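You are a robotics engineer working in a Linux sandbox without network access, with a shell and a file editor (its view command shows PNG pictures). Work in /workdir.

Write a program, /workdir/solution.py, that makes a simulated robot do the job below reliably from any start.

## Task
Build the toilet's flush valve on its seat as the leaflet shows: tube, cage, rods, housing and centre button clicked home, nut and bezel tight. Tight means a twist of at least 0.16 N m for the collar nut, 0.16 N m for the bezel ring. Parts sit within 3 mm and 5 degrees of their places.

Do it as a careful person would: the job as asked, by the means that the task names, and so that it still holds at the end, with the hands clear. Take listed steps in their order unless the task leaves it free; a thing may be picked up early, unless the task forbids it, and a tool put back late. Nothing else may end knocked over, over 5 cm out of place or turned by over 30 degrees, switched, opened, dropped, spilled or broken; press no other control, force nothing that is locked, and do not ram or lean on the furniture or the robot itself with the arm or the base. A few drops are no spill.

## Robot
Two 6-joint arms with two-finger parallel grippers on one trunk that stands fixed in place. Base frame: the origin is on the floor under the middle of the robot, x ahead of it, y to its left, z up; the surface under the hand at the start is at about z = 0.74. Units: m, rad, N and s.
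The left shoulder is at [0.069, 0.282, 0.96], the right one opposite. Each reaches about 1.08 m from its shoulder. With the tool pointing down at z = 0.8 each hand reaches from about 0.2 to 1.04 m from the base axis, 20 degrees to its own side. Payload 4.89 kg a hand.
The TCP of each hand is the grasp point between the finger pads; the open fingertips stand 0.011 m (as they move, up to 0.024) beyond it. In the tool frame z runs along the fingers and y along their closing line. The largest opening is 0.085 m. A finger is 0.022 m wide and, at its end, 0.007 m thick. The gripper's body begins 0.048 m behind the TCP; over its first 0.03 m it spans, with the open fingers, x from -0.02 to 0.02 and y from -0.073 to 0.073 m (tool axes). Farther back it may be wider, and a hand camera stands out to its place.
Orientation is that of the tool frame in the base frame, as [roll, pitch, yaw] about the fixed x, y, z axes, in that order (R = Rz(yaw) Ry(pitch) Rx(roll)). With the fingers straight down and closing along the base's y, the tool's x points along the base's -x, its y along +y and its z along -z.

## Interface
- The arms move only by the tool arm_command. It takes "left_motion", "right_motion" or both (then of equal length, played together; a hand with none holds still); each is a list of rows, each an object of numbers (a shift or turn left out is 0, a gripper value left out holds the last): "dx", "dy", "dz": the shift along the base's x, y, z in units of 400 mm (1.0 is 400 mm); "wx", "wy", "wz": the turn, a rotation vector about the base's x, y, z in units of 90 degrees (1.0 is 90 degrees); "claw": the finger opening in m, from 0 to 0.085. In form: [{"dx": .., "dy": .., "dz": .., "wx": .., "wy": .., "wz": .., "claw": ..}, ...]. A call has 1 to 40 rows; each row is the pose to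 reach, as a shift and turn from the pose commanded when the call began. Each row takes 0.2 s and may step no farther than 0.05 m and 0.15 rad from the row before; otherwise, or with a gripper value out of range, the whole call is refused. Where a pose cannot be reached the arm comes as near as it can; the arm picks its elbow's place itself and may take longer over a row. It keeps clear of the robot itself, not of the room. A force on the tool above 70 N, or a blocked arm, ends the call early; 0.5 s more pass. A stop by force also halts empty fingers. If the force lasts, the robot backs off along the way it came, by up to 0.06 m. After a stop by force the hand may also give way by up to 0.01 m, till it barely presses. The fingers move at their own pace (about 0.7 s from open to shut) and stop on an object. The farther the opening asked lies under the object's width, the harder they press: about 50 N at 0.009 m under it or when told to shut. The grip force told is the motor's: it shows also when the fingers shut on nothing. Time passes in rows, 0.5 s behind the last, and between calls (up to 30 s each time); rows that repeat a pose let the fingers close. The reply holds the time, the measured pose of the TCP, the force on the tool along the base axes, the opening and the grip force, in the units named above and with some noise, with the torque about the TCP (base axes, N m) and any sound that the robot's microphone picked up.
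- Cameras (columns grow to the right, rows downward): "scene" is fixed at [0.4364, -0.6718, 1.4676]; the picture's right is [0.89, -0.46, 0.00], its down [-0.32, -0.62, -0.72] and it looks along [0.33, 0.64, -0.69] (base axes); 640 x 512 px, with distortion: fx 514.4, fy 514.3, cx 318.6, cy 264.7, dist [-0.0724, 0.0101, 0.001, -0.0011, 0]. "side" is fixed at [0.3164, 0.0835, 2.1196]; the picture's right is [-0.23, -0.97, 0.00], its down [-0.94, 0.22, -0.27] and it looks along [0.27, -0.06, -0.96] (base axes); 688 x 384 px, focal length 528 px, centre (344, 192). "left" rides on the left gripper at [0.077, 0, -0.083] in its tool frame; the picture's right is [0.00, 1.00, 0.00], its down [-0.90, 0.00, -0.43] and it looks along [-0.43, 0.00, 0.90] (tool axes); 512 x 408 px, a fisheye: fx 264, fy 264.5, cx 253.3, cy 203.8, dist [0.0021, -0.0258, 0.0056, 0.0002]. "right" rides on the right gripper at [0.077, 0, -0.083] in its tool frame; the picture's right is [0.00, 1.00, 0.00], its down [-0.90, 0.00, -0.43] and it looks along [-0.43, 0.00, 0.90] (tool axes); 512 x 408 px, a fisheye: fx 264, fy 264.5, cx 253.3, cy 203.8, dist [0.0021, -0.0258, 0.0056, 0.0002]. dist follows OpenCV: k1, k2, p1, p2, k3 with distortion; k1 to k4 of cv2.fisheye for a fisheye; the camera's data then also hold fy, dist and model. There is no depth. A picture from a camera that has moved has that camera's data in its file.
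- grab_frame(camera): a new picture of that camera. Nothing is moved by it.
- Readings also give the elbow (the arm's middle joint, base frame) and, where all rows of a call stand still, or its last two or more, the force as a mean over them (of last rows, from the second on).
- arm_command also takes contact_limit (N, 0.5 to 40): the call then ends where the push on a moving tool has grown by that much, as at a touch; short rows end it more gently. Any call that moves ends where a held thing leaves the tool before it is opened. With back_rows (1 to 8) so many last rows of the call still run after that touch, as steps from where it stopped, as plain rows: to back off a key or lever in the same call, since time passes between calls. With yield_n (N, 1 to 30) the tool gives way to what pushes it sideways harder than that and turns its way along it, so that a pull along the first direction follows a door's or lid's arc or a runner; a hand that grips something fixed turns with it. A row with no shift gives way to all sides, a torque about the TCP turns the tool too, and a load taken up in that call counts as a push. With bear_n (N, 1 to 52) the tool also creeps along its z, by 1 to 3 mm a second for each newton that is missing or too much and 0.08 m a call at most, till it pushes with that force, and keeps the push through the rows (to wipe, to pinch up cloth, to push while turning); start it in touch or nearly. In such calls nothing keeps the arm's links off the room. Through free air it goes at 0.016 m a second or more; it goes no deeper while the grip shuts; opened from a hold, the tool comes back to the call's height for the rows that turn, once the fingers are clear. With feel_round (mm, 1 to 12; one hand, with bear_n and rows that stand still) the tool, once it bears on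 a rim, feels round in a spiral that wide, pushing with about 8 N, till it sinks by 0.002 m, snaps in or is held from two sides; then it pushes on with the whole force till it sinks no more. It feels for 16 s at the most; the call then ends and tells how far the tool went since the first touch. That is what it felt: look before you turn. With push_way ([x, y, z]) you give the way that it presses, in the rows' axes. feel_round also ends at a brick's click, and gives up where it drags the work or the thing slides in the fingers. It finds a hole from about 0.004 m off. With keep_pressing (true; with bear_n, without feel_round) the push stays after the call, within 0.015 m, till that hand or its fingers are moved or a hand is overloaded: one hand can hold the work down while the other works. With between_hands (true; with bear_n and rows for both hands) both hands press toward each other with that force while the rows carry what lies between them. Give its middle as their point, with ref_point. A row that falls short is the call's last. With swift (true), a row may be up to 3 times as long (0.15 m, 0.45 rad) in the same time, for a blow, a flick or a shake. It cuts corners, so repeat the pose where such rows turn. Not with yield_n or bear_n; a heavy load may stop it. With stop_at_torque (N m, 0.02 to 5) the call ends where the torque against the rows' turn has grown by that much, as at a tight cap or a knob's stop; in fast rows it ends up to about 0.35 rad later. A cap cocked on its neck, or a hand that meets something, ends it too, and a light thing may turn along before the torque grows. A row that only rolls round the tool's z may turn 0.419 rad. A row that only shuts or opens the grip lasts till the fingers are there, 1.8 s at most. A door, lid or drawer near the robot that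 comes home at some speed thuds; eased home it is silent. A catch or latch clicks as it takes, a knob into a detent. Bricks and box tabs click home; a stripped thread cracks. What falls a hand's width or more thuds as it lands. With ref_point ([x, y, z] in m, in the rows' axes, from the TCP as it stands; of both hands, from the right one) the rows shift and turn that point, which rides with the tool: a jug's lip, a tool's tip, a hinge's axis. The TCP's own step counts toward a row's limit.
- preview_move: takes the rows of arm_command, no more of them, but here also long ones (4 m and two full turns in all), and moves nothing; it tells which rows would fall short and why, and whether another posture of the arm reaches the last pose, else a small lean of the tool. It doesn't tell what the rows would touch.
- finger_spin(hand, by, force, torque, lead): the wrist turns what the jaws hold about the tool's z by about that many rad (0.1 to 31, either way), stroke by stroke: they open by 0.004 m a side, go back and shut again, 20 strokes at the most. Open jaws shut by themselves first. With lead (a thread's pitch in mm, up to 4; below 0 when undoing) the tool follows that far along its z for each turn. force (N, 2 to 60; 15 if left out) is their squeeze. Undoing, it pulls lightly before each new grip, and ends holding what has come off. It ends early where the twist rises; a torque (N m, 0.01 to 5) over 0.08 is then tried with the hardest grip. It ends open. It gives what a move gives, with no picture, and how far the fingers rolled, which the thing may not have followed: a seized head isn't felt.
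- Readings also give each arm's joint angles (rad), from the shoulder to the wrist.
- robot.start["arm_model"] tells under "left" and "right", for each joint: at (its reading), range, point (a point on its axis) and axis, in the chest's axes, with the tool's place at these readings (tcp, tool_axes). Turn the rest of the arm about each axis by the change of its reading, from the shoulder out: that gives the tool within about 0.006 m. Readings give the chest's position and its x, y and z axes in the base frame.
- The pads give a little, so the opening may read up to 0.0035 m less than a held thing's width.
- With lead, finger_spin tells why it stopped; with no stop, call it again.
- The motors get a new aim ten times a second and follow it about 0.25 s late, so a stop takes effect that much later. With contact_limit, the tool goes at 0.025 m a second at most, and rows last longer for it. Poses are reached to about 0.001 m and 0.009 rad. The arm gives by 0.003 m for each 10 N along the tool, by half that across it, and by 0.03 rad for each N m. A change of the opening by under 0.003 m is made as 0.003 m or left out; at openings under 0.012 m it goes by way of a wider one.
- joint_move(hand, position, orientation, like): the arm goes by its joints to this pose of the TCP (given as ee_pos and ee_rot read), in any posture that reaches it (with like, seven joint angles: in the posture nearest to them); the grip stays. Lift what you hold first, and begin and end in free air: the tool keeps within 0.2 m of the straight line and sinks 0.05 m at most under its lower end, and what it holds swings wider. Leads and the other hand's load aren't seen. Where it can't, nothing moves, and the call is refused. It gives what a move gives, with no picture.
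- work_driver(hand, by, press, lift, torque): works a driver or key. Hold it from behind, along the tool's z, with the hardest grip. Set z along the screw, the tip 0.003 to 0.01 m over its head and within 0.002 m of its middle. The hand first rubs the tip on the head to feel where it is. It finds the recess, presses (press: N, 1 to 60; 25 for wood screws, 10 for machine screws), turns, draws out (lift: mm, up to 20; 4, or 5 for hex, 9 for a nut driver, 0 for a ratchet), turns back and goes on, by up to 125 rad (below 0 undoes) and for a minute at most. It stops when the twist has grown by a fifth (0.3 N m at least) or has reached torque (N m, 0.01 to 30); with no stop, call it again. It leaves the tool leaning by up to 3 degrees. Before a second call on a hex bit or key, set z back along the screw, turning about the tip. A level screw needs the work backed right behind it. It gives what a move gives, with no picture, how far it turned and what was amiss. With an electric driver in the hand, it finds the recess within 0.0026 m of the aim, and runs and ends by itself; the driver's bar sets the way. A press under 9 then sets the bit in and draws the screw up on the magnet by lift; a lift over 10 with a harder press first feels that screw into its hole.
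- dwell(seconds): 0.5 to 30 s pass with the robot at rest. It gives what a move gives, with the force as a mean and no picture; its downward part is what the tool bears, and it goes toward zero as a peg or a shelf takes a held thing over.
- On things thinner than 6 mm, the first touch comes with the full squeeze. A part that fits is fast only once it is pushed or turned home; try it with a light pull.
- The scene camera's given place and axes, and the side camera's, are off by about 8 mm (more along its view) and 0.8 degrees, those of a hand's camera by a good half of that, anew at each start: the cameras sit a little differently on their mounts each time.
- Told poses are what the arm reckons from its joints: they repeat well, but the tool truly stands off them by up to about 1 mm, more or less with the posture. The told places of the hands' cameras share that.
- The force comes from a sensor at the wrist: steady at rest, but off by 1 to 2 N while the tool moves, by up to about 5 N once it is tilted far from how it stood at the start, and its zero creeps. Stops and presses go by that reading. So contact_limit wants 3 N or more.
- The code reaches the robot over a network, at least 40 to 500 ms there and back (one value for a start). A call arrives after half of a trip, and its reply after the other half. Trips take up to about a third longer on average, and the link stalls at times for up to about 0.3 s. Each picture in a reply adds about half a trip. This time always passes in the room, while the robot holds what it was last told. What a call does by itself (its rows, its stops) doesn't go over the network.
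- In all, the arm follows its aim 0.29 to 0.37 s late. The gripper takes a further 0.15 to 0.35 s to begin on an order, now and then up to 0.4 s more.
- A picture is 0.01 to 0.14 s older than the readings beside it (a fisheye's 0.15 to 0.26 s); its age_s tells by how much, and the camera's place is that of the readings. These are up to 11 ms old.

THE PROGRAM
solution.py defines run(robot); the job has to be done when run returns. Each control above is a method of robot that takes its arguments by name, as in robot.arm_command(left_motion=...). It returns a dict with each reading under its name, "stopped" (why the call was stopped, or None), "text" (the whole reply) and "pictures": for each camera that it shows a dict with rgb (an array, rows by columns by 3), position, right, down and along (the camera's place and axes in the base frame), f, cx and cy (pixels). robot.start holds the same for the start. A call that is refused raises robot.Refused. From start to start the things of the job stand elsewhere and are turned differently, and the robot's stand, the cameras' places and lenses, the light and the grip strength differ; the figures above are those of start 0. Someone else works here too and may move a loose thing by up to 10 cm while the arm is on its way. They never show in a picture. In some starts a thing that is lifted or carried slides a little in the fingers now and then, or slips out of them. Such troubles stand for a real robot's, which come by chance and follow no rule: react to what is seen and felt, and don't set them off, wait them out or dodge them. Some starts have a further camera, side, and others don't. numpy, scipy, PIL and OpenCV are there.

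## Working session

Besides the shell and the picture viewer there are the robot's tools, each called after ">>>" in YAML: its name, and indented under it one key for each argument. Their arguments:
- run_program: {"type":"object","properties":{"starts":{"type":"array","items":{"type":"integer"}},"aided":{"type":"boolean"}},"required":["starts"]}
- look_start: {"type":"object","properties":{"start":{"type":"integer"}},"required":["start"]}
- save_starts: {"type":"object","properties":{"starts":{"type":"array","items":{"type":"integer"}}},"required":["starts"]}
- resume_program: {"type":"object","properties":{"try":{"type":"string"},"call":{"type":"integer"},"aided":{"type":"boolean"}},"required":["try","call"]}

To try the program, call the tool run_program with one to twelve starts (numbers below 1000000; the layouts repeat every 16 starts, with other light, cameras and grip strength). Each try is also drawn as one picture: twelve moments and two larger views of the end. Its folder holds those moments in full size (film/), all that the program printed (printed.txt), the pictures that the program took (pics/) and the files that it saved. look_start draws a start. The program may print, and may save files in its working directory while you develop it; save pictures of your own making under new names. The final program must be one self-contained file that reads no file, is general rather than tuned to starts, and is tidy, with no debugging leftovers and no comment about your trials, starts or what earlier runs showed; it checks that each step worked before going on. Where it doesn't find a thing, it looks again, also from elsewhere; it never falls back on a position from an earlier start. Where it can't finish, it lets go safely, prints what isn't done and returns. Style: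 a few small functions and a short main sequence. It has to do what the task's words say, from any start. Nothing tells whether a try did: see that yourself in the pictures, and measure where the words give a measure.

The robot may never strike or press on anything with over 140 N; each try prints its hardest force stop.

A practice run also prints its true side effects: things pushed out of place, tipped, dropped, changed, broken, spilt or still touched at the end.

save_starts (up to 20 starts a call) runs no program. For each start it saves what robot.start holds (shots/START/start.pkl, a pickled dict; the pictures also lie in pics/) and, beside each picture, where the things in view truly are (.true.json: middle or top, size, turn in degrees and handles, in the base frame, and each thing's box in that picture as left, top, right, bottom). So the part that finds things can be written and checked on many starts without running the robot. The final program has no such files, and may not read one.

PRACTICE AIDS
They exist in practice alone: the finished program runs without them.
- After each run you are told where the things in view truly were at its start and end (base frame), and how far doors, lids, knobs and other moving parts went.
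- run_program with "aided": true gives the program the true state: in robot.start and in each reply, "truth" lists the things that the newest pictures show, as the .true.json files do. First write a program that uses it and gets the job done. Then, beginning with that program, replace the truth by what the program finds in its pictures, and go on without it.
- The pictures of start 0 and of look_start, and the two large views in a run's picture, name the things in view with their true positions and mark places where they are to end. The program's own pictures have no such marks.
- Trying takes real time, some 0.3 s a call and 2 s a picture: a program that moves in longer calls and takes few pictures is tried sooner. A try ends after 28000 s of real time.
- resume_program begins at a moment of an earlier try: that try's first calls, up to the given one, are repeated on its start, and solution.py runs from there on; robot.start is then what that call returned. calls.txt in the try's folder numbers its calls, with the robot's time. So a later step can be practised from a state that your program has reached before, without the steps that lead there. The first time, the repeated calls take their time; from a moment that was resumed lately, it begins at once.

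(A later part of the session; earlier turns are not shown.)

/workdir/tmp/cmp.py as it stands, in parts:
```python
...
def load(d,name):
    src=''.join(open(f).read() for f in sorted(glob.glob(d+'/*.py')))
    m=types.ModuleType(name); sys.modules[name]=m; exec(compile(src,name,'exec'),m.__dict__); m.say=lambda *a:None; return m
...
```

```bash
cd /workdir && cat src/20_hand.py src/30_bench.py
```

```text
# ---------------------------------------------------------------- arms

def line(start, goal, step=40, long_way=False):
    """Tool poses from start to goal that speed up and slow down gently, at most step apart.

    The long way turns the other way round the upright.
    """
    swing = wrap(heading(goal[:, 1]) - heading(start[:, 1]))
    swing -= long_way * np.copysign(2 * np.pi, swing)
    tilt, shift = turn_vector(pose(yaw=-swing) @ goal @ inv(start)), (goal - start)[:3, 3]
    count = int(1.5 * max(norm(shift) / step, (abs(swing) + norm(tilt)) / 0.14)) + 2
    share = np.arange(1, count + 1)[:, None] / count
    share = share ** 2 * (3 - 2 * share)
    frames = twist(share * (0, 0, 0, 0, 0, swing)) @ twist(share * np.r_[0, 0, 0, tilt]) @ start
    frames[:, :3, 3] = start[:3, 3] + share * shift
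    return list(frames)


def unleaned(tool):
    return tool_pose(*tool[:3, 3], heading(tool[:, 1]) - np.pi / 2)


def near(a, b, shift, turn):
    return norm((a - b)[:3, 3]) < shift and norm(turn_vector(a @ inv(b))) < turn


class Hand:
    def __init__(self, robot, side):
        self.robot, self.side = robot, side
        self.sign = 1 if side == "left" else -1
        self.base = 1000 * np.add(robot.start["chest position"], robot.start["arm_model"][side]["point"][0])
        self.rest = tool_pose(450, self.sign * 500, TABLE + 340)
        self.mount = np.eye(4)
        self.load, self.held = None, None   # the part it holds, and that part's pose in the tool frame
        self.source = None                  # where that part was taken from
        self.shunned = []                   # poses of its plans that came to nothing
        self.clicks = 0                     # clicks heard to take in its calls, less those heard to come undone
        self.read(robot.start)

    def read(self, reply):
        self.reply = reply
        self.pose = twist(np.r_[1000 * np.array(reply[self.side + "_ee_pos"]),
                                Rotation.from_euler("xyz", reply[self.side + "_ee_rot"]).as_rotvec()])
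        self.force = np.array(reply[self.side + "_force"])
        self.gap = 1000 * reply[self.side + "_finger_gap"]
        sounds = "".join(re.findall(r"heard:.*", reply.get("text", "")))
        self.clicks += sounds.count("snap") - sounds.count("pop")
        if self.load and (self.gap < self.load.width - 4 or "left the tool" in reply["text"]):
            lost, self.load = self.load, None
            raise Failed(f"the {lost.name} slipped out of the fingers")

    def command(self, control, **arguments):
        try:
            self.read(getattr(self.robot, control)(**arguments))
        except self.robot.Refused as refusal:
            raise Failed(f"the {self.side} arm refused a move: {refusal}") from refusal

    def wrist(self, tools):
        """For tool poses: the wrist's centre, the axis of its middle joint (not of unit length) and the forearm's end."""
        centre = tools[..., :3, 3] - 242 * tools[..., :3, 2]
        x, y, _ = np.moveaxis(centre - self.base, -1, 0)
        pan = np.arctan2(y, x) + self.sign * np.arcsin(133 / np.maximum(np.hypot(x, y), 133))
        across = np.stack([-np.sin(pan), np.cos(pan), 0 * pan], -1)
        axis = np.cross(tools[..., :3, 2], across)
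        return centre, axis, centre - 100 * axis / norm(axis, axis=-1, keepdims=True) + self.sign * 127 * across

    def bones(self, tool):
        """Points along the middle of the wrist and the forearm."""
        centre, axis, end = self.wrist(tool)
        way = end - self.base
        out, rise = norm(way), np.array([0, 0, 1]) - way * way[2] / (way @ way)
        along = (out ** 2 + 425 ** 2 - 392 ** 2) / (2 * out)
        elbow = self.base + way * along / out + rise / norm(rise) * np.sqrt(max(425 ** 2 - along ** 2, 0))
        joints = centre, centre - 100 * axis / norm(axis), end, elbow
        return np.vstack([np.linspace(a, b, 8) for a, b in zip(joints, joints[1:])])

    def roll(self, tools):
        """How far the tool can turn about its z before its last joint is in the middle of its range."""
        return np.arctan2(*(-(self.wrist(tools)[1] * tools[..., :3, i]).sum(-1) for i in (1, 0)))

    def reaches(self, tools, margin=1):
        """Whether the arm can go through these poses in turn, within its limits and with the hand clear of the forearm."""
        tools = np.array(tools)
        centre, axis, end = self.wrist(tools)
        stretch = norm(end - self.base, axis=1)
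        folded = ((end - centre) * tools[:, :3, 2]).sum(1) / 127
        return bool(stretch.max() < 809 - 4 * margin and stretch.min() > 190 and centre[:, 0].min() > 215 + 15 * margin
                    and norm(axis, axis=1).min() > 0.35 + 0.1 * margin and folded.max() < 0.82 - 0.03 * margin
                    and norm(tools[:, :3] @ (101, 0, -118, 1) - end, axis=1).min() > 52 + 5 * margin
                    and abs(np.unwrap(self.roll(tools))).max() < 3.04 - 0.1 * margin)

    def arm_room(self, tool, solids):
        """The least distance from the wrist and the forearm to the solids and the table."""
        bones = self.bones(tool)
        return min([bones[:, 2].min() - TABLE - 45]
                   + [shape.distance(apply(inv(frame), bones), 70) - 58 for shape, frame in solids])

    def drawn_in(self, tools):
        """The poses, with those beyond the arm's length drawn in toward the shoulder."""
        tools = np.array(tools)
        for _ in range(5):
            way = self.wrist(tools)[2] - self.base
            excess = np.maximum(norm(way, axis=1) - 803, 0)
            tools[:, :2, 3] -= way[:, :2] * (excess / norm(way[:, :2], axis=1))[:, None]
        return list(tools)

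    def route(self, start, goal, ceiling, solids, load, margin=1):
        """Poses up from start and across above the ceiling, and poses down to goal; None if there is no such way.

        load holds points of what is carried, in the tool frame.
        """
        hull = np.vstack([whole_hand(40).hull, *load])

        def cleared(frame, height):
            return raised(frame, max(height - apply(frame, hull)[:, 2].min(), 0))

        for upright, height, long_way in itertools.product((False, True), ceiling + np.array([0, 80, 160]), (False, True)):
            high = cleared(start, height), cleared(goal, height)
            across = line(*high, 35, long_way)
            if upright:
                first, last = map(unleaned, high)
                across = line(high[0], first) + line(first, last, 35, long_way) + line(last, high[1])
            across = [cleared(frame, height) for frame in across]
            aloft, down = self.drawn_in(line(start, high[0]) + across), self.drawn_in(line(high[1], goal))
            if (self.reaches(aloft[2:] + down, margin)
                    and all(self.arm_room(frame, solids) > 0 for frame in self.drawn_in(across[::3]))):
                return aloft, down

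    def send(self, frames, gap=None, wait=0, **options):
        """Runs the tool through the poses, the fingers going to gap after wait of them; tells whether it got to the last."""
        start = self.pose
        for first in range(0, len(frames), 40):
            rows = []
            for index, frame in enumerate(frames[first:first + 40], first):
                shift, turn = (frame - start)[:3, 3] / 400, turn_vector(frame @ inv(start)) / (np.pi / 2)
                rows.append(dict(zip(("dx", "dy", "dz", "wx", "wy", "wz"), map(float, (*shift, *turn)))))
                if gap is not None and index >= wait:
                    rows[-1]["claw"] = float(np.clip(gap, 0, 85)) / 1000
            self.command("arm_command", **{self.side + "_motion": rows}, **options)
            if self.reply["stopped"]:
                return False
            start = frame
        return True

    def move(self, goal, gap=None, step=40, **options):
        return self.send(line(self.pose, goal, step) + [goal] * 2, gap, **options)

    def creep(self, goal, step=4, limit=6):
        """Goes slowly to goal and stops at a touch; tells whether it got there."""
        return self.move(goal, step=step, contact_limit=limit) or near(self.pose, goal, 2, 0.03)

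    def press(self, force):
        """Pushes down until the force is reached; the arm gives by up to half a mm for each N."""
        self.creep(raised(self.pose, -force / 2 - 4), 1.8, force)

    def bear(self, frames, force, **options):
        """Runs through the poses while it bears down; this leaves the arm's aim some mm below the tool."""
        return self.send(frames, bear_n=force, push_way=[0, 0, -1], **options)

    def back_off(self):
        """Draws back along the fingers in one stride, which also ends any push."""
        self.send([raised(self.pose, 4) @ pose(z=-42)] * 3)

    def swing_to_rest(self):
        above = raised(self.rest, 60)
        self.move(raised(self.pose, max((above - self.pose)[2, 3], 0)))
        self.command("joint_move", hand=self.side, position=(above[:3, 3] / 1000).tolist(),
                     orientation=Rotation.from_matrix(above[:3, :3]).as_euler("xyz").tolist(),
                     like=list(map(float, self.robot.start[self.side + "_joint angles"])))
        self.move(self.rest, 85)

    def grip(self, gap):
        self.send([self.pose] * 2, gap)

    def clasp(self, part):
        self.grip(part.width - 9)
        if abs(self.gap - part.width + 0.5) > 2.5:
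            self.grip(part.width + 6)
            raise Failed(f"the {part.name} was not gripped")

    def let_go(self, spare=7):
        self.load = None
        self.grip(self.gap + spare)

    def look(self):
        view = View(self, self.robot.grab_frame(camera=self.side)["pictures"][self.side])
        self.pose = view.tool
        return view


# ---------------------------------------------------------------- the bench

SURE = 0.16     # the least quality at which a thing counts as seen
PLAIN = 0.42    # and the least at which it needs no closer look
TABLE_TOP = (216, 320, 530)     # how far it reaches from the seat, short of its edges: behind, ahead and beside


def in_holder(holder, name):
    return holder @ pose(IN_HOLDER[name], 0, 6)


class Bench:
    """The two hands, and where every thing was last seen."""

    def __init__(self, robot):
        self.hands = [Hand(robot, side) for side in ("left", "right")]
        self.at, self.built = {}, []
        self.places = []    # spots on the table between those where things stood at first
        self.misses = []    # where a part was sought in vain: (name, pose)
        self.astray = None  # the part that is being sought, till it is gripped again

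    def solids(self, *left_out):
        return [(SHAPES[name], frame) for name, frame in self.at.items() if name not in left_out]

    def ceiling(self, *left_out):
        """The height at which a hand passes over everything but the leaflet."""
        unseen = self.astray.foot + 6 + self.astray.shape.height if self.astray else 180 * (len(self.at) < 3)
        return 18 + max([TABLE + unseen]
                        + [apply(frame, shape.hull)[:, 2].max() for shape, frame in self.solids("leaflet", *left_out)])

    def home(self, part):
        return self.at["seat"] @ pose(part.x, 0, part.foot)

    def unclicked(self):
        """How many of the built parts' clicks have not been heard to take."""
        return sum(name in PRESSED for name in self.built) - sum(hand.clicks for hand in self.hands)

    def find(self, survey, names):
        """Notes those of the named things that the survey shows resting as they came, the surest first, in two rounds."""
        standing = [name for name in names if name in IN_HOLDER]
        for _ in range(2):
            found = [(fit, name, frame) for name in sorted(set(names) - set(standing) - set(self.at))
                     for fit, frame in self.sightings(survey, name, standing)]
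            for fit, name, frame in sorted(found, key=lambda entry: -entry[0]):
                if fit > SURE and name not in self.at and not misplaced(SHAPES[name], frame, self.solids()):
                    self.at[name] = frame
                    self.at.update({own: in_holder(frame, own) for own in standing if name == "holder"})

    def sightings(self, survey, name, standing):
        """Where a thing may rest as it came; the parts standing in the holder tell which way round that is."""
        found = survey.sightings(name, lying(SHAPES[name]) if name == "centre button" else pose(), self.solids())
        if name != "holder" or not standing:
            return found
        return [(min(fit, 2 * np.mean([quality(survey.views, SHAPES[own], in_holder(way, own)) for own in standing])), way)
                for fit, frame in found for way in (frame, frame @ pose(yaw=np.pi))]

    def free_places(self, name):
        """The spots with the most room for setting a part down."""
        taken = np.vstack([apply(frame, shape.hull)[:, :2] for shape, frame in self.solids(name)])
        places = np.array(self.places)
        worth = np.minimum(norm(places[:, None] - taken, axis=-1).min(1), 130) - abs(places[:, 0] - 620) / 10
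        best = []
        for place in places[np.argsort(-worth)]:
            if all(norm(place - other) > 80 for other in best):
                best.append(place)
        return best[:4]

    def travel(self, hand, goal, gap=None):
        """Takes a hand up, over everything and down to goal, with the other hand out of the way."""
        for other in self.hands:
            if other is not hand or not (hand.load or self.way(hand, goal)):
                self.park(other)
        self.over(hand, goal, gap)

    def park(self, hand, extra=0):
        """Takes an empty hand to its rest, by its joints where no straight way leads there."""
        if not near(hand.pose, hand.rest, 15, 0.1):
            try:
                self.over(hand, hand.rest, 85, extra)
            except Failed:
                hand.swing_to_rest()

    def way(self, hand, goal, extra=0):
        load = [apply(hand.held, hand.load.shape.hull)] if hand.load else []
        return hand.route(hand.pose, goal, self.ceiling() + extra, self.solids(), load, 0)

    def over(self, hand, goal, gap=None, extra=0):
        """While a part is astray, and so may be in the way, the hand comes down gently and stops at a touch."""
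        for _ in range(2):
            way = self.way(hand, goal, extra)
            if way is None:
                break
            aloft, down = way[0], way[1] + [goal] * 2
            clear = 1 + np.argmax([frame[2, 3] > self.ceiling() + extra + 20 for frame in aloft + down])
            dev_drop(hand, aloft + down[:-2])
            if self.astray and (aloft[-1] - goal)[2, 3] > 5:
                arrived = hand.send(aloft + aloft[-1:] * 2, gap, clear) and hand.send(down, gap, contact_limit=10)
            else:
                arrived = hand.send(aloft + down, gap, clear)
            if norm(hand.force) > 15 or re.search("force|blocked", str(hand.reply["stopped"])):
                hand.back_off()
                break
            if arrived and near(hand.pose, goal, 15, 0.1):
                return
        raise Failed(f"the {hand.side} hand did not get where it had to")

    def view_from(self, hand, place):
        """A picture from about this pose of the tool, leaning as far as the reach needs; none if it is out of reach."""
        for lean in (0, -0.15, -0.3, -0.45):
            goal = place @ pose(pitch=lean)
            if hand.reaches([goal]):
                with suppress(Failed):
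                    self.travel(hand, goal, 85)
                    return [hand.look()]
        return []

    def sweep(self, hand, shift=0):
        """Pictures of this hand's half of the table."""
        x, y = self.at["seat"][:2, 3] + shift
        height = max(TABLE + 260, self.ceiling() + 15)
        return [view for dx, dy in ((-80, 130), (50, 130), (190, 130), (190, 380), (50, 380), (-80, 380))
                for view in self.view_from(hand, tool_pose(x + dx, y + hand.sign * dy, height))]


def find_seat(bench):
    for hand, x, y in zip(bench.hands * 2, (640, 640, 520, 780), (40, -120, 160, -40)):
        views = bench.view_from(hand, tool_pose(x, y, TABLE + 310))
        fit, frame = max(Survey(views).sightings("seat", pose()), key=lambda entry: entry[0], default=(0, None))
        if fit > 0.33:
            return frame
    raise Failed("the seat was not found")


def look_round(bench):
    """Finds the seat, calibrates both cameras on it and finds all the other things."""
    bench.at["seat"] = find_seat(bench)
    x, y = bench.at["seat"][:2, 3]
    close, wide = [], []
    for hand in bench.hands:
        close = [view for yaw, z in ((-1.5, 155), (0, 155), (1.5, 155), (2.2 * hand.sign, 200), (-2.7 * hand.sign, 200))
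                 for view in bench.view_from(hand, tool_pose(x, y, TABLE + z, yaw))]
        wide += bench.sweep(hand)
        bench.at["seat"] = calibrate(close + [view for view in wide if view.hand is hand], bench.at["seat"])
    dots = [np.median([view.colour(apply(bench.at["seat"], np.array([[at, 0, 34]]))) for view in close], axis=0)
            for at in (66.4, -66.4)]
    if (dots[0] - dots[1]) @ (0, 1, -1) < 0:
        bench.at["seat"] = bench.at["seat"] @ pose(yaw=np.pi)
    survey = Survey(wide)
    bench.at["leaflet"] = survey.leaflet(bench.at["seat"])
    bench.find(survey, SHAPES)
    spots = [frame[:2, 3] for name, frame in bench.at.items() if name != "leaflet"]
    bench.places = [(a + b) / 2 for a, b in itertools.combinations_with_replacement(spots, 2)]


def on_mate(survey, part, home, others):
    """The best sighting of a part on its mate, judged only by those of its edges that no known thing accounts for."""
    def share(frame):
        hits = agreement(survey.nearest(frame), part.shape, frame, others)
        return hits.sum() / (np.count_nonzero(hits) + 15)

    rough = max((raised(home, height) for height in np.arange(0, part.way + 1, 1.5)), key=share)
    frame = refine(survey.nearest(rough), part.shape, rough, (1, 1, 1, 0, 0, 0), None, others)
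    return share(frame), reversed_(part.shape, frame) if part.slides_past((frame - home)[2, 3]) else frame


def strays(bench, views, part):
    """Where a part may have fallen, any way up onto something flat or onto its mate; the likeliest first."""
    name, shape, others = part.name, part.shape, bench.solids()
    for view in views:
        view.overlook(bench.solids("leaflet"))
    survey = Survey(views, [(SHAPES[own], bench.at[own]) for own in bench.built])
    rests = [pose(), lying(shape), reversed_(shape, pose())][:1 + min(len(shape.rings), 2)]
    rests += [aslant(shape, CAGE_SLANT)] if name == "valve cage" else []
    floors = [(survey.around(bench.at["seat"], *TABLE_TOP), 0)]
    floors += [(survey.around(bench.at[own]), SHAPES[own].boxes[0][5]) for own in ("seat", "holder") if own in bench.at]
    found = [sighting for (plan, height), rest in itertools.product(floors, rests)
             for sighting in plan.sightings(name, raised(rest, height), others)]
    found.append(on_mate(survey, part, bench.home(part), others))
    if name in IN_HOLDER and "holder" in bench.at:
        guesses = [in_holder(bench.at["holder"] @ pose(yaw=yaw), name) for yaw in (0, np.pi)]
        found += [(1.3 * quality(survey.nearest(frame), shape, frame, others), frame) for frame in guesses]
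    found = [(fit * 0.6 ** sum(own == name and norm((miss - frame)[:3, 2:] * (30, 1)) < 15 for own, miss in bench.misses), frame)
             for fit, frame in found]
    say("stray", name, [(round(float(fit), 2), round(frame[2, 2]), np.round(frame[:3, 3])) for fit, frame in sorted(found, key=lambda entry: -entry[0])[:4]])
    return sorted(found, key=lambda entry: -entry[0])


def look_about(bench, shape, frame):
    """Pictures of a thing from three sides, each from as near as there is room."""
    x, y, z = apply(frame, shape.hull).mean(0)
    hand, views = bench.hands[int(y < bench.at["seat"][1, 3])], []
    solids = bench.solids() + [(shape, frame)]
    for yaw in (-1.3, 0, 1.3):
        for height, lean in itertools.product((110, 170, 240), (0, -0.3)):
            goal = tool_pose(x, y, z + height, yaw, lean)
            if merit(hand, goal, 85, solids, bench.ceiling()) >= AMPLE:
                views += bench.view_from(hand, goal)
                break
    return views


def find_moved(bench, views, stray):
    """Forgets where the stray part was, and finds anew the other loose things that are no longer seen in their places."""
    loose = set(SHAPES) - {"seat", "leaflet", stray.name, *bench.built}
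    survey = Survey(views, [(SHAPES[name], bench.at[name]) for name in bench.built])
    gone = {name for name in (loose & set(bench.at)) - set(IN_HOLDER)
            if quality(survey.nearest(bench.at[name]), SHAPES[name], bench.at[name], bench.solids(name)) < 1.5 * SURE}
    gone |= loose & set(IN_HOLDER) if "holder" in gone else set()
    bench.at = {name: frame for name, frame in bench.at.items() if name not in (stray.name, *gone)}
    say("gone", gone)
    bench.find(survey, loose | {stray.name} - set(IN_HOLDER))
    bench.at.pop(stray.name, None)


def look_again(bench, stray, shift):
    """Looks for a part that may lie anywhere and any way up; its likeliest places get a closer look."""
    bench.astray = stray
    views = [view for hand in bench.hands for view in bench.sweep(hand, shift)]
    dump("sweep", bench, views)
    find_moved(bench, views, stray)
    rough = strays(bench, views, stray)
    found = [(fit, frame) for fit, frame in rough if fit > PLAIN]
    for _ in range(3):
        if rough and not any(fit > PLAIN for fit, _ in found):
            place = rough[0][1]
            close = look_about(bench, stray.shape, place)
            dump("close", bench, close)
            found += strays(bench, close, stray) if close else rough[:1]
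            rough = [(fit, frame) for fit, frame in rough if norm((frame - place)[:2, 3]) > 60]
    fit, frame = max(found, key=lambda entry: entry[0], default=(0, None))
    if fit > SURE:
        bench.at[stray.name] = frame
```

```bash
cd /workdir && cat src/40_plan.py; 
```

```text
# ---------------------------------------------------------------- choosing a grip

AMPLE = 6       # more room than this round the hand is no better
LOOK = 50       # a part is looked at from this far over its grip
HOVER = 18      # and its place from this far over its first touch
BESIDE = 35     # a hand that holds the work from the side comes in from this far
SPARE = 12      # the fingers open this much wider than a part
SWING = 0.17    # a hand turns this far each way beside the one that holds the work
EVERY = np.arange(24) * np.pi / 12
SIDEWAYS = (1.35, np.pi / 2, 1.1, 1.8, 0.9, 2.05)       # leans for a slim part that lies
TIPPING = (0, 0.78, -0.78, 0.97, -0.6, 0.6, -0.97)      # and for one that is set down, perhaps turned by a quarter


@dataclass
class Plan:
    hand: Hand
    part: Part
    grip: np.ndarray    # the tool's pose in the part's frame
    goal: np.ndarray    # the part's pose where it goes
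    slide: float        # how far over that it is let go


def grip_pose(part, lean, shift):
    """The tool in the part's frame, with the lowest corner of the pads at the part's floor."""
    beyond = min(8 * abs(np.sin(lean)), part.depth - 11 * abs(np.cos(lean)))
    tip = tool_pose(shift - beyond * np.sign(lean), 0, part.floor + 11 * abs(np.sin(lean)), 0, lean)
    return twist(part.base) @ tip @ pose(z=-fingertip(part.width))


def passes(part, tool):
    """Whether the open fingers come down on either side of the part."""
    return min(part.width + SPARE, 85) * norm(tool[:2, 1]) > part.width + 2


def room(hand, tool, gap, solids):
    """The least distance from the hand and its arm to the solids; below 0 if it would touch the table."""
    if lowest(whole_hand(round(gap)), tool) < TABLE + 1:
        return -AMPLE
    return min(spacing(whole_hand(round(gap)), tool, solids), hand.arm_room(tool, solids))


def merit(hand, tool, gap, solids, ceiling, back=0):
    """How well the hand gets to this pose, going straight down to this far behind it; below 0 it cannot."""
    if not hand.reaches([tool]):
        return -99
    rise = max(ceiling + 40 - tool[2, 3], 0)
    column = [raised(tool, height) for height in np.linspace(0, rise, 5)[1:]]
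    drawn = [near for far, near in zip(column, hand.drawn_in(column)) if norm(far - near) > 1]
    clear = min([AMPLE, room(hand, tool, gap, solids)] + [room(hand, near, gap, solids) - 5 for near in drawn])
    overhung = clear > 0 and spacing(whole_hand(round(gap)), tool @ pose(z=-back), solids, rise) < clear / 2
    return -AMPLE if overhung else clear


def awkward(hand, tool):
    """A small cost for a wrist that is turned far, an arm that is stretched or a pose that has given trouble."""
    _, axis, end = hand.wrist(tool)
    return (0.5 * (1 + tool[:3, 0] @ axis / norm(axis)) + max(norm(end - hand.base) - 740, 0) / 60
            + sum(near(tool, other, 25, 0.6) for other in hand.shunned))


def good_turns(hand, frame, grip, turns, gap, solids, ceiling, point, hover, back):
    """The turns of a grip about a part's axis that leave room for the hand, as (worth, turn), the best first.

    From hover above it, the camera should see the point.
    """
    good = []
    tools = [(frame @ pose(yaw=turn) @ grip, turn) for turn in turns]
    for cost, turn, tool in sorted(((awkward(hand, tool), turn, tool) for tool, turn in tools), key=lambda entry: entry[0]):
        while good and max(good)[0] >= AMPLE - cost:
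            yield good.pop(good.index(max(good)))
        clear = merit(hand, tool, gap, solids, ceiling, back)
        if clear > 0.5:
            sight = np.linspace(point, (raised(tool, hover) @ CAMERA)[:3, 3], 30)[5:]
            good.append((clear - cost - 4 + min([4] + [shape.distance(apply(inv(at), sight)) / 3 for shape, at in solids]), turn))
    yield from sorted(good, reverse=True)


def choose_grip(bench, part, frame, goal):
    """The hand and the grip with the most room, both where the part is and where it goes."""
    solids, ceiling = bench.solids(part.name), bench.ceiling()
    top = (frame @ pose(z=part.shape.height * (frame[2, 2] > -0.5)))[:3, 3]
    options = [(4 * abs(lean - part.leans[0]) + 0.5 * (shift != -4 * bool(part.x)) + slide / 20
                + 0.3 * (hand.sign * (frame - goal)[1, 3] < 0), hand, grip_pose(part, lean, shift), slide)
               for hand, lean, shift, slide in itertools.product(bench.hands, part.leans, (0, 4, -4), part.slides)]
    best, plan = -99, None
    for cost, hand, grip, slide in sorted(options, key=lambda option: option[0]):
        if 2 * AMPLE - cost <= best:
            break
        turns = [turn for turn in part.turns or EVERY if passes(part, frame @ pose(yaw=turn) @ grip)]
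        picks = good_turns(hand, frame, grip, turns, part.width + SPARE, solids, ceiling, top, LOOK, part.back)
        for worth, pick in itertools.islice(picks, 1):
            own = pose(yaw=pick) @ grip
            load = [apply(inv(own), part.shape.hull)]
            for more, turn in good_turns(hand, raised(goal, slide), own, (0, np.pi) if part.turns else EVERY, part.width + 6,
                                         solids, ceiling, raised(goal, part.way)[:3, 3], part.way + HOVER - slide, part.back):
                if worth + more - cost <= best:
                    break
                if hand.route(frame @ own, raised(goal, part.way + HOVER) @ pose(yaw=turn) @ own, ceiling, solids, load):
                    best, plan = worth + more - cost, Plan(hand, part, own, goal @ pose(yaw=turn), slide)
    return plan


def table_moves(part, upright):
    """Ways to grip a part that stands (1), lies (0) or is upside down (-1), each with how it may then be set down."""
    height, radius = part.shape.height, part.shape.radius
    part = replace(part, mate="", x=0, slides=(0,), leans=TIPPING)
    if upright == 1:
        return [(part, pose())]
    part = replace(part, depth=radius - 1.6)
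    if part.name == "valve cage":
        part = replace(part, width=2 * radius, floor=27, turns=(), leans=(0.97, 1.15, 0.85))
    if upright == -1:
        return [(replace(part, width=2 * radius, floor=max(height - 30, 2), base=(0, 0, height, np.pi, 0, 0)), lying(part.shape))]
    floors = (part.floor, height / 2 - 11, -3) if part.width > 2 * radius - 1 else (part.floor,)
    ways = [replace(part, floor=floor, leans=SIDEWAYS) for floor in floors]
    if height < 70:
        ways.append(replace(part, width=height, floor=-min(radius - 4, 16), leans=(0,), base=(0, 0, height / 2, np.pi / 2, 0, 0)))
    return [(part, pose())] * (part.name not in SLIM) + [(way, lying(part.shape)) for way in ways]


def choose_move(bench, part, frame, detours=2):
    """The first move of a part's way home: straight there, or to a free spot where it is easier to grip."""
    upright, slim = round(frame[2, 2]), part.name in SLIM
    if upright == 1 or upright == 0 and slim:
        own = part if upright else replace(part, leans=SIDEWAYS, depth=part.shape.radius - 1.6)
        plan = choose_grip(bench, own, frame, bench.home(part))
        if plan:
            return plan
    for moved, rest in table_moves(part, upright):
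        more = int(rest[2, 2] < 0.5 and not slim)
        if more < detours and choose_grip(bench, moved, frame, frame):
            for yaw, place in itertools.product((np.pi, np.pi / 2, -np.pi / 2), bench.free_places(part.name)):
                plan = choose_grip(bench, moved, frame, pose(*place, TABLE, yaw) @ rest)
                if plan and choose_move(bench, part, plan.goal, more):
                    return plan


def choose_pair(bench, still, turning):
    """A hand and pose that hold one built part from the side, and a hand and pose that turn another from above."""
    ceiling, options = bench.ceiling(), []
    for (holder, turner), lean, turn in itertools.product((bench.hands, bench.hands[::-1]), (np.pi / 2, -np.pi / 2), EVERY):
        side = bench.home(still) @ pose(yaw=turn) @ grip_pose(still, lean, 0)
        for quarter in (np.pi / 2, -np.pi / 2):
            top = bench.home(turning) @ pose(yaw=turn + quarter) @ grip_pose(turning, 0, 0)
            ends = [top @ pose(yaw=angle) for angle in (-SWING, SWING)]
            if holder.reaches([side]) and turner.reaches(ends):
                apart = norm(holder.bones(side)[:, None] - turner.bones(top), axis=-1).min()
                beside = [(whole_hand(round(still.width)), side)]
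                clear = min(merit(holder, side, still.width + SPARE, bench.solids(still.name, "bezel ring"), ceiling),
                            *(spacing(whole_hand(round(turning.width) + 6), end, beside) for end in ends))
                options.append((min(clear, 3) + min(apart, 260) / 50 - awkward(holder, side), clear, holder, side, turner, top))
    for _, clear, holder, side, turner, top in sorted(options, key=lambda option: -option[0]):
        if clear > 0 and holder.route(holder.rest, side @ pose(z=-BESIDE), ceiling, bench.solids(), [], 0.5):
            say("pair", clear, holder.side, side[:3, 2], round(side[2, 0]))
            return holder, side, turner, top
    raise Failed(f"the {still.name} cannot be held")
```

```bash
cd /workdir && cat src/50_job.py; 
```

```text
# ---------------------------------------------------------------- taking a part

def spot(bench, view, name):
    """Corrects where a loose thing stands from a picture; tells whether it is the way round that was thought."""
    shape, before, others = SHAPES[name], bench.at[name], bench.solids(name)
    turns = name in TWO_ENDED or abs(before[2, 2]) < 0.9
    pivot = level(before @ pose(z=shape.height / 2))
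    frame = search(view, shape, before, {0: (10, 0.8), 1: (10, 0.8), 5: (0.09 * turns, 0.03)}, pivot, others)
    frame = refine([view], shape, frame, (1.5, 1.5, 0.1, 0, 0, 0.03 * turns), pivot, others)
    if name == "valve cage":
        frame = rolled(view, shape, frame, others)
    fit = quality([view], shape, frame, others)
    note("spot", name, view, [(shape, frame)], others, fit=fit, moved=(frame - before)[:3, 3])
    if fit < SURE or norm((frame - before)[:3, 3]) > 7:
        raise Failed(f"the {name} is not where it was")
    bench.at[name] = as_marked([view], name, frame, others)
    return near(bench.at[name], before, 99, 0.15)


def lift(bench, hand):
    """Lifts the gripped part, away from anything that it might catch on."""
    ways = [pose()] + [pose(6 * np.cos(turn), 6 * np.sin(turn)) for turn in EVERY[::3]]
    solids = [solid for solid in bench.solids("holder") if solid[0].boxes]
    aside = max(ways, key=lambda way: min([3] + [spacing(hand.load.shape, way @ raised(hand.source, height), solids)
                                                 for height in (8, 16, 24)]) - norm(way[:3, 3]) / 10)
    free = aside @ raised(hand.pose, 2)
    hand.send(line(hand.pose, free, 3) + line(free, raised(free, 23), 8))


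def take(bench, plan):
    """Grips the part; tells whether the plan still held."""
    hand, part = plan.hand, plan.part
    bench.travel(hand, raised(bench.at[part.name] @ plan.grip, LOOK), part.width + SPARE)
    if not spot(bench, hand.look(), part.name):
        return False
    if not hand.creep(bench.at[part.name] @ plan.grip):
        raise Failed(f"something is in the way of the {part.name}")
    hand.clasp(part)
    hand.load, hand.held, hand.source = part, inv(plan.grip), bench.at.pop(part.name)
    bench.astray = None
    return True


def see_held(bench, hand, view, doubt=1.45):
    """Corrects how the part sits in the fingers; it has slid only if that fits the picture doubt times better."""
    part, others = hand.load, bench.solids()
    start, pivot = view.tool @ hand.held, view.tool @ pose(z=fingertip(part.width) - 10)
    slid = search(view, part.shape, start, {0: (8, 0.8), 2: (10, 1), 4: (0.24, 0.03)}, pivot, others)
    fits = [refine([view], part.shape, frame, (1, 0.7, 1, 0.004, 0.02, 0), pivot, others) for frame in (start, slid)]
    if part.name == "valve cage":
        fits = [refine([view], part.shape, frame, (0, 0, 0, 0, 0, 0.02), None, others) for frame in fits]
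    stayed, moved = (quality([view], part.shape, frame, others) for frame in fits)
    new = inv(view.tool) @ fits[int(moved > doubt * stayed + 0.02)]
    note("held", part.name, view, [(part.shape, view.tool @ new)], others, fit=[stayed, moved], moved=(new - hand.held)[:3, 3], tilt=turn_vector(new @ inv(hand.held)))
    hand.held = new


# ---------------------------------------------------------------- putting it in place

SEATED = {"rests": 3.8, "clicks": 5.5, "screws": 9.3}   # how far over its home a part may be when it is first felt to stop
THREAD = 7      # how far a screwed part runs down, at 2 mm a turn


def release(bench, hand, frame):
    """Lets go and draws away: upward, or along the fingers from under the cage's sockets."""
    part = hand.load
    bench.at[part.name] = frame
    hand.let_go()
    hand.move(hand.pose @ pose(z=-LOOK) if part.width > 2 * ROD_X else raised(hand.pose, 40), step=15)


def set_down(bench, hand, goal):
    """Puts the held part down away from the valve."""
    bench.travel(hand, raised(goal, 25) @ inv(hand.held))
    see_held(bench, hand, hand.look())
    hand.move(raised(goal, 20) @ inv(hand.held), step=6)
    hand.creep(raised(goal, -8) @ inv(hand.held), 3, 4)
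    say("set down", (hand.pose @ hand.held - goal)[:3, 3])
    release(bench, hand, goal)


def see_place(bench, hand, view):
    """How far the picture shows the way in to lie beside where it was thought."""
    part = hand.load
    shape, frame = SHAPES[part.mate], bench.at[part.mate]
    others = bench.solids(part.mate) + [(part.shape, view.tool @ hand.held)]
    entry = level(raised(bench.home(part), part.way))
    new = refine([view], shape, frame, (1, 1, 0.1, 0.005, 0.005, 0.005 * (part.mate in TWO_ENDED)), entry, others)
    note("mate", part.mate, view, [(shape, new)], others, fit=quality([view], shape, new, others), moved=(new @ inv(frame) @ entry - entry)[:3, 3], tilt=turn_vector(new @ inv(frame)))
    return (new @ inv(frame) @ entry - entry)[:2, 3]


def align(bench, plan, doubt):
    """Brings the held part just over its mate; returns its home as the hand's camera sees it."""
    hand, part, shifts = plan.hand, plan.part, []
    bench.travel(hand, raised(plan.goal, part.way + HOVER) @ inv(hand.held))
    for height in (5, 2):
        view = hand.look()
        see_held(bench, hand, view, doubt)
        shifts.append(see_place(bench, hand, view))
        home = pose(*np.mean(shifts, axis=0)) @ plan.goal
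        hand.move(raised(home, part.way + height) @ inv(hand.held), step=6)
    return home


def lower(plan, home):
    """Lowers the held part onto its mate, feeling round where it catches; tells whether it went down."""
    hand = plan.hand
    for attempt in range(4):
        if attempt:
            hand.bear([hand.pose] * 5, 12, feel_round=3)
            brief(hand)
            home = pose(*(hand.pose @ hand.held - home)[:2, 3]) @ home
        hand.creep(raised(home, plan.slide or -6) @ inv(hand.held), step=3)
        say("down", (hand.pose @ hand.held - home)[:3, 3], hand.force)
        if (hand.pose @ hand.held - home)[2, 3] < plan.slide + SEATED[plan.part.joint]:
            return True
    return False


def fit(bench, plan):
    """Puts the gripped part home, unless it has fallen there, and lets it go."""
    hand, part = plan.hand, plan.part
    off = (hand.source - plan.goal)[:3, 3]
    if norm(off[:2]) > 4 or off[2] > SEATED[part.joint]:
        lift(bench, hand)
        if not any(lower(plan, align(bench, plan, doubt)) for doubt in (1.45, 1.15)):
            raise Failed(f"the {part.name} does not go down")
        if part.slides_past((hand.pose @ hand.held - plan.goal)[2, 3]):
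            print(f"The {part.name} slides past its thread: turning it over.")
            hand.held = reversed_(part.shape, hand.held)
            return set_down(bench, hand, reversed_(part.shape, hand.source))
    for force in (22, 30) * (part.joint == "clicks"):
        if bench.unclicked() >= 0:
            hand.press(force)
            say("press", force, (hand.pose @ hand.held - plan.goal)[:3, 3], hand.force, bench.unclicked())
    bench.built.append(part.name)
    release(bench, hand, raised(bench.home(part), THREAD * (part.joint == "screws")))
    check(bench, hand, part)


# ---------------------------------------------------------------- making it fast

SNUG, TIGHT = 0.12, 0.24    # N m
PAIRS = {"collar nut": (PART["collar nut"], replace(PART["overflow tube"], floor=156), -1),     # held, turned, and which way
         "bezel ring": (replace(PART["button housing"], floor=-2), PART["bezel ring"], 1)}


def press_top(bench, part, force):
    """Pushes on a built part with the fingertips, which come in along their own line, under whatever overhangs it."""
    height, gap = PRESSED[part.name]
    home = bench.home(part)
    plan = choose_grip(bench, replace(part, mate="", floor=height, width=gap, back=LOOK), home, home)
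    if not plan:
        return
    hand, tool = plan.hand, home @ plan.grip
    bench.travel(hand, raised(tool, 6) @ pose(z=-LOOK), gap)
    if hand.creep(raised(tool, 6), 5):
        hand.creep(raised(tool, -10), 3)
        if force > 40:
            hand.bear([hand.pose] * 8, force)
        else:
            hand.press(force)
    else:
        hand.shunned.append(tool)
    say("top", part.name, force, (hand.pose - tool)[:3, 3], hand.force, bench.unclicked())
    hand.back_off()


def secure(bench, part):
    """Presses the built parts, the likeliest first and ever harder, until every click has been heard."""
    clicking = [other for other in PARTS if other.name in bench.built and other.name in PRESSED]
    topmost = [other for other in clicking if not other.x and not other.turns][-1:]
    presses = itertools.product([other for other in clicking if other.x or other.turns][::-1] + topmost, (28, 40, 52))
    rod = PART[part.mate] if part.mate in PART and PART[part.mate].x else None
    for other, force in sorted(presses, key=lambda press: (press[0] is not part, press[1], press[0] is not rod)):
        if bench.unclicked() > 0:
            press_top(bench, other, force)
    if bench.unclicked() > 0:
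        raise Failed(f"with the {part.name} on, a click is not home")


def run_down(bench, part):
    """Turns a part down its thread, stroke by stroke. Bearing down on it keeps the tube from turning along."""
    home = bench.home(part)
    top, height = home @ grip_pose(part, 0, 0), (bench.at[part.name] - home)[2, 3]
    hand = max(bench.hands, key=lambda hand: (hand.reaches([top @ pose(yaw=hand.roll(top))]), -norm((hand.pose - top)[:3, 3])))
    for stroke in range(8):
        tool = raised(top, max(height, 1.5))
        tool = tool @ pose(yaw=hand.roll(tool) - 2.8)
        if stroke:
            hand.send([raised(hand.pose, 22) @ pose(yaw=angle) for angle in np.linspace(0, hand.roll(hand.pose) - 2.8, 18)]
                      + [raised(tool, 22)] * 2)
        else:
            bench.travel(hand, raised(tool, 15), part.width + SPARE)
        hand.move(tool, step=8)
        hand.clasp(part)
        snug = not hand.bear([hand.pose @ pose(yaw=0.15 * max(row - 2, 0)) for row in range(40)], 18, stop_at_torque=SNUG)
        height -= (2.8 - hand.roll(hand.pose)) / np.pi
        bench.at[part.name] = raised(home, max(height, 0))
        say("stroke", snug, height, (hand.pose - tool)[:3, 3], hand.force, hand.reply[hand.side + "_wrist_torque"][2])
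        hand.let_go(SPARE)
        if height < (1.9 if snug else 0.3):
            break
    hand.back_off()
    bench.at[part.name] = home


def wind(turner, part, top, way):
    """Turns a part in short strokes until two in a row are stopped by the twist."""
    start, stops = top @ pose(yaw=-way * SWING), 0
    for _ in range(30):
        if not turner.creep(start):
            raise Failed(f"something is in the way of the {part.name}")
        turner.clasp(part)
        turner.send([turner.pose @ pose(yaw=way * angle) for angle in np.linspace(0, 2 * SWING, 12)], stop_at_torque=TIGHT)
        stops = (stops + 1) * ("torque grew" in str(turner.reply["stopped"]))
        say("turn", stops, turn_vector(inv(start) @ turner.pose)[2], (turner.pose - top)[:3, 3], turner.force, turner.reply[turner.side + "_wrist_torque"][2])
        turner.let_go(6)
        if stops == 2:
            return
    raise Failed("the thread does not come tight")


def tighten(bench, part):
    """One hand holds the work from the side while the other turns from above."""
    still, turning, way = PAIRS[part.name]
    holder, side, turner, top = choose_pair(bench, still, turning)
    holder.shunned.append(side)
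    bench.travel(holder, side @ pose(z=-BESIDE), still.width + SPARE)
    try:
        if not holder.creep(side):
            raise Failed(f"something is in the way of the {still.name}")
        holder.clasp(still)
        say("holder", (holder.pose - side)[:3, 3], holder.force, holder.gap)
        bench.over(turner, raised(top, 30) @ pose(yaw=-way * SWING), turning.width + 6, 80)
        wind(turner, turning, top, way)
    finally:
        holder.grip(still.width + SPARE)
        bench.park(turner, 80)
        holder.move(side @ pose(z=-BESIDE), step=15)


def check(bench, hand, part):
    view, others = hand.look(), bench.solids(part.name)
    home = bench.home(part)
    frame = search(view, part.shape, raised(home, 3), {2: (5, 0.5)}, None, others)
    frame = refine([view], part.shape, frame, (0.5, 0.5, 1, 0, 0, 0), None, others)
    note("check", part.name, view, [(part.shape, frame)], others, fit=quality([view], part.shape, frame, others), moved=(frame - home)[:3, 3])


# ---------------------------------------------------------------- the job

def put_back(bench):
    for hand in bench.hands:
        if hand.load:
            set_down(bench, hand, hand.source)


def carry(bench, part):
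    """Makes one move of a part's way home."""
    if part.name not in bench.at:
        raise Failed(f"the {part.name} was not found")
    source = bench.at[part.name]
    plan = choose_move(bench, part, source)
    if not plan:
        bench.misses.append((part.name, source))
        raise Failed(f"the {part.name} cannot be gripped where it is")
    say(part.name, plan.hand.side, "lean", np.arccos(np.clip(-plan.grip[2, 2], -1, 1)), "slide", plan.slide, "to", plan.part.mate or plan.goal[:3, 2:].T.ravel())
    try:
        if not take(bench, plan):
            return
        if plan.part.mate:
            fit(bench, plan)
        else:
            lift(bench, plan.hand)
            set_down(bench, plan.hand, plan.goal)
    except Failed:
        plan.hand.shunned += [source @ plan.grip, plan.goal @ plan.grip]
        if part.name in bench.at:
            bench.misses.append((part.name, source))
        raise


def bring_home(bench, part):
    for _ in range(6):
        carry(bench, part)
        if part.name in bench.built:
            return
    raise Failed(f"the {part.name} does not come to lie handy")


def build(bench, part):
    """Brings one part home and makes it fast, taking up a step afresh where it goes wrong."""
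    steps = [bring_home] + [run_down, tighten] * (part.joint == "screws") + [secure]
    for attempt in range(9):
        try:
            put_back(bench)
            if attempt and part.name not in bench.built:
                checkpoint(bench, "trouble", quiet=True)
                look_again(bench, part, 25 * (attempt % 3 - 1))
                checkpoint(bench, "looked again", quiet=True)
            while steps:
                steps[0](bench, part)
                steps.pop(0)
            return
        except Failed as trouble:
            print(f"Trying again: {trouble}.")
            DEV["fails"] += 1
            if DEV["fails"] > DEV.get("most", 8): raise
    raise Failed(f"the {part.name} could not be fitted")


def stand_clear(bench):
    """Sets down what is still held and takes both hands away."""
    with suppress(Failed):
        put_back(bench)
    for hand in bench.hands:
        with suppress(Failed):
            if hand.load:
                hand.creep(raised(hand.pose, TABLE - hand.pose[2, 3]))
                hand.let_go()
            bench.park(hand)


def run(robot):
    robot = Spy(robot)
    bench, done = Bench(robot), 0
    try:
        look_round(bench)
        say("missing", [name for name in SHAPES if name not in bench.at])
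        for part in PARTS:
            checkpoint(bench, "before " + part.name, quiet=True)
            build(bench, part)
            done += 1
        print("The valve is built.")
    except Failed as trouble:
        print(f"Stopped: {trouble}. Not done: {', '.join(part.name for part in PARTS[done:])}.")
    stand_clear(bench)
```

```bash
cd /workdir && cat tmp/cmp.py; echo ------; cat tmp/devhead.py; echo ------; cat tmp/r76.py; ls tmp/at*.pkl; nproc; ls runs | tail -30
```

```text
import sys; sys.path.insert(0,'/workdir')
import glob,types,pickle,time,itertools,numpy as np
from dataclasses import replace
def load(d,name):
    src=''.join(open(f).read() for f in sorted(glob.glob(d+'/*.py')))
    m=types.ModuleType(name); sys.modules[name]=m; exec(compile(src,name,'exec'),m.__dict__); m.say=lambda *a:None; return m
O,N=load('/workdir/tmp/src_034','old'),load('/workdir/src','new')
def bench(S,i):
    b=S.Bench(types.SimpleNamespace(start=pickle.load(open(f'/workdir/shots/{i}/start.pkl','rb'))))
    b.at=pickle.load(open(f'/workdir/tmp/at{i}.pkl','rb'))
    spots=[f[:2,3] for n,f in b.at.items() if n!='leaflet']; b.places=[(a+c)/2 for a,c in itertools.combinations_with_replacement(spots,2)]
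    return b
def same(a,b): return (a is None)==(b is None) and (a is None or a.hand.side==b.hand.side and np.allclose(a.grip,b.grip) and np.allclose(a.goal,b.goal))
def col(pl,b,frame,gap,back=0):
    t=frame@pl.grip@N.pose(z=-back); return round(float(N.spacing(N.whole_hand(round(gap)),t,b.solids(pl.part.name),max(b.ceiling()+40-t[2,3],0))),1)
for i in map(int,sys.argv[1:]):
    bo,bn=bench(O,i),bench(N,i); out=[]; T=[0,0]
    for po,pn in zip(O.PARTS,N.PARTS):
        for k in range(3):
            t=time.time(); a=O.choose_move(bo,po,bo.at[po.name]); T[0]+=time.time()-t
            t=time.time(); c=N.choose_move(bn,pn,bn.at[pn.name]); T[1]+=time.time()-t
            if not same(a,c): out.append(f'DIFF {pn.name} new={c is not None} oldcol={col(a,bn,bn.at[pn.name],a.part.width+12)},{col(a,bn,a.goal,a.part.width+6)}')
            if c is None or c.part.mate: break
            bo.at[po.name]=bn.at[pn.name]=c.goal
        h=bn.home(pn); bo.at[po.name]=bn.at[pn.name]=h
        c=N.choose_move(bn,pn,h)
        if c is None or not c.part.mate: out.append(f'athome {pn.name} {"NONE" if c is None else "moved"}')
        bo.built.append(po.name); bn.built.append(pn.name)
        if pn.name in N.PAIRS:
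            a,c=O.choose_pair(bo,*O.PAIRS[po.name][:2]),N.choose_pair(bn,*N.PAIRS[pn.name][:2])
            if not np.allclose(a[1],c[1]): out.append('DIFF pair '+pn.name)
        if pn.name in ('second rod','top bridge','bezel ring'):
            for q in ('valve cage','first rod','second rod'):
                ht,gap=N.PRESSED[q]; hq=bn.home(N.PART[q])
                a=O.choose_grip(bo,replace(O.PART[q],mate='',floor=ht,width=gap),hq,hq)
                c=N.choose_grip(bn,replace(N.PART[q],mate='',floor=ht,width=gap,back=N.LOOK),hq,hq)
                if not same(a,c): out.append(f'DIFF press {q}@{pn.name} new={c is not None} oldcol={col(a,bn,N.raised(hq,6),gap,50) if a else None}')
    print(i,'; '.join(out),np.round(T),flush=True)
------


# ---- development only
import pickle, os, json, time
np.set_printoptions(suppress=True, precision=2, linewidth=200)
DEV = dict(fails=0, n=0, calls=0, verbose=False, robot=None)
import builtins
def log(*a):
    with open('log.txt', 'a') as f: builtins.print(f"[{DEV['calls']}]", *a, file=f)
def print(*a, **k):
    log('PRINT', *a); builtins.print(*a, **k)
def say(*a):
    log(*[np.round(x, 2) if isinstance(x, (np.ndarray, float, np.floating)) else x for x in a])
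def summary(): pass
def note(kind, name, view, items, others=(), **info):
    DEV['n'] += 1
    if 'tilt' in info: info['tilt'] = np.round(1000 * info['tilt'])
    log(f"#{DEV['n']} {kind} {name}", *[f"{k}={np.round(v, 2)}" for k, v in info.items()])
    os.makedirs('notes', exist_ok=True)
    names = {id(s): n for n, s in SHAPES.items()}
    pickle.dump(dict(kind=kind, name=name, lens=view.lens, side=view.hand.side, mount=view.hand.mount, fingers=view.fingers.boxes,
                     items=[((s.rings, s.boxes, s.marks), f) for s, f in items], others=[((s.rings, s.boxes, s.marks), f) for s, f in others], info=info),
                open(f"notes/{DEV['n']:03d}.pkl", 'wb'))
class Spy:
    def __init__(self, robot): self._r = robot; self.start = robot.start; self.Refused = robot.Refused
    def __getattr__(self, name):
        def call(**kw):
            DEV['calls'] += 1
            r = getattr(self._r, name)(**kw)
            opts = {k: v for k, v in kw.items() if not k.endswith('_motion')}
            with open('replies.txt', 'a') as f: f.write(f"=== {DEV['calls']} {name} {opts}\n{r['text']}\n")
            DEV['last'] = r
            for l in re.findall('heard.*|.*left the tool.*|.*force on the tool (?!changed).*|.*blocked.*|.*short.*', r['text']): log('  >>', l[:150])
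            return r
        return call
def checkpoint(bench, tag, **extra):
    pickle.dump(dict(at=bench.at, built=bench.built, mounts=[h.mount for h in bench.hands], clicks=[h.clicks for h in bench.hands], places=getattr(bench, 'places', None), calls=DEV['calls'], extra=extra), open(f'state_{DEV["calls"]}.pkl', 'wb'))
    log('CHECKPOINT', tag)
def restore(robot, path):
    st = pickle.load(open(path, 'rb'))
    run_dir = os.path.dirname(path); start = int(run_dir.split('start')[-1]) % 16
    if 'arm_model' not in robot.start or 'left_ee_pos' not in robot.start:
        first = pickle.load(open(f'/workdir/shots/{start}/start.pkl', 'rb'))
        robot.start = {**first, **robot.dwell(seconds=0.5)}
    bench = Bench(robot); bench.at, bench.built = st['at'], st['built']
    for h, m in zip(bench.hands, st['mounts']): h.mount = m
    for h, c in zip(bench.hands, st.get('clicks', (0, 0))): h.clicks = c
    bench.places = st.get('places')
    DEV['calls'] += st['calls']
    return bench, st['extra']
def brief(hand):
    r = hand.reply; lines = [l for l in r['text'].split('\n') if not re.match(r'(left|right)[_ ]|chest|clock', l)]
    say(hand.pose[:3, 3], 'F', hand.force, 'gap', hand.gap, r[hand.side + '_grip_force'], ' | '.join(lines)[:500])
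def truths(robot, *names):
    seen = {}
    for cam in ('scene', 'side', 'left', 'right'):
        try: r = robot.grab_frame(camera=cam)
        except robot.Refused: continue
        t = r.get('truth'); t = t.get('things', t) if isinstance(t, dict) else t
        for x in t or []: seen[x['name']] = x
        if all(n in seen for n in names): break
    say(" ; ".join(f"{n[:4]} {seen[n]['centre'][2]} {seen[n]['yaw']}" for n in names if n in seen))
def dump(tag, bench, views):
    pickle.dump(dict(at=bench.at, built=bench.built, mounts={h.side: h.mount for h in bench.hands}, views=[(v.hand.side, v.lens) for v in views]), open(f'{tag}_{DEV["calls"]}.pkl', 'wb'))
def dev_drop(hand, frames):
    share = hand.load and DEV.get('drop', {}).pop(hand.load.name, None)
    if share:
        k = max(int(share * len(frames)), 1); name = hand.load.name
        log('DROP', name, 'at', np.round((frames[k - 1] @ hand.held)[:3, 3]))
        hand.load = None
        hand.send(frames[:k + 4], hand.gap + 9, max(k - 2, 0))
        raise Failed(f"the {name} was dropped on purpose")
------

def run(robot):
    at, mounts, places = pickle.load(open('/workdir/tmp/c76.pkl', 'rb'))
    if 'arm_model' not in robot.start:
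        robot.start = {**pickle.load(open('/workdir/shots/12/start.pkl', 'rb')), **robot.start}
    bench = Bench(Spy(robot)); bench.at, bench.places = at, places
    for h, m in zip(bench.hands, mounts): h.mount = m
    for p in PARTS[:10]: bench.at[p.name] = bench.home(p); bench.built.append(p.name)
    bench.hands[0].clicks = 4; bench.at.pop('collar nut')
    try:
        look_again(bench, PART['collar nut'], 0)
        for part in PARTS[10:]:
            build(bench, part)
            print('built', part.name)
    except Failed as trouble:
        print('Stopped', trouble)
    stand_clear(bench)
tmp/at0.pkl
tmp/at1.pkl
tmp/at10.pkl
tmp/at11.pkl
tmp/at12.pkl
tmp/at13.pkl
tmp/at14.pkl
tmp/at15.pkl
tmp/at2.pkl
tmp/at3.pkl
tmp/at4.pkl
tmp/at5.pkl
tmp/at6.pkl
tmp/at7.pkl
tmp/at8.pkl
tmp/at9.pkl
2
033_start0
033_start1
033_start2
033_start4
033_start5
033_start8
034_start74
034_start75
034_start76
034_start77
034_start78
034_start79
034_start80
034_start81
034_start82
034_start83
035_start76
036_start76
037_start76
038_start76
039_start84
039_start85
039_start86
039_start87
039_start88
039_start89
039_start90
039_start91
039_start92
039_start93
```

View /workdir/start0/pics/000_scene.png

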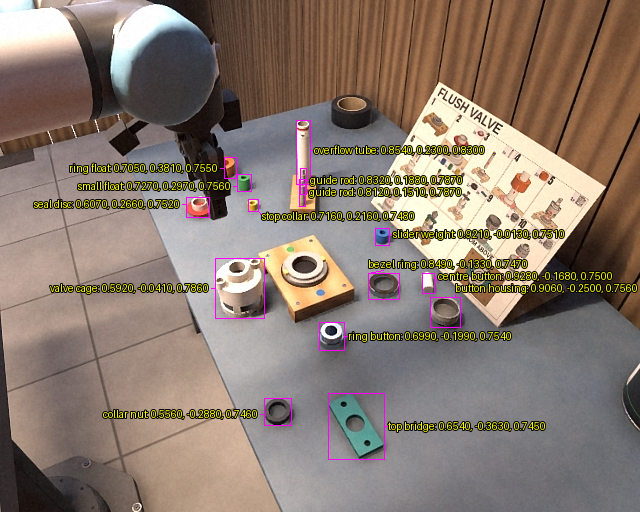

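```bash
cd /workdir && ls shots/0 shots/0/pics 2>/dev/null | head -20; python - <<'E'
import pickle,numpy as np
from PIL import Image
ims=[]
for i in range(16):
    s=pickle.load(open(f'shots/{i}/start.pkl','rb'))
    ims.append(Image.fromarray(s['pictures']['scene']['rgb']).resize((480,384)))
W=Image.new('RGB',(480*4,384*4))
for i,im in enumerate(ims): W.paste(im,(480*(i%4),384*(i//4)))
W.save('tmp/m16.png')
E
```

```text
shots/0:
pics
start.pkl

shots/0/pics:
000_left.json
000_left.png
000_left.true.json
000_right.json
000_right.png
000_right.true.json
000_scene.json
000_scene.png
000_scene.true.json
000_side.json
000_side.png
000_side.true.json
```

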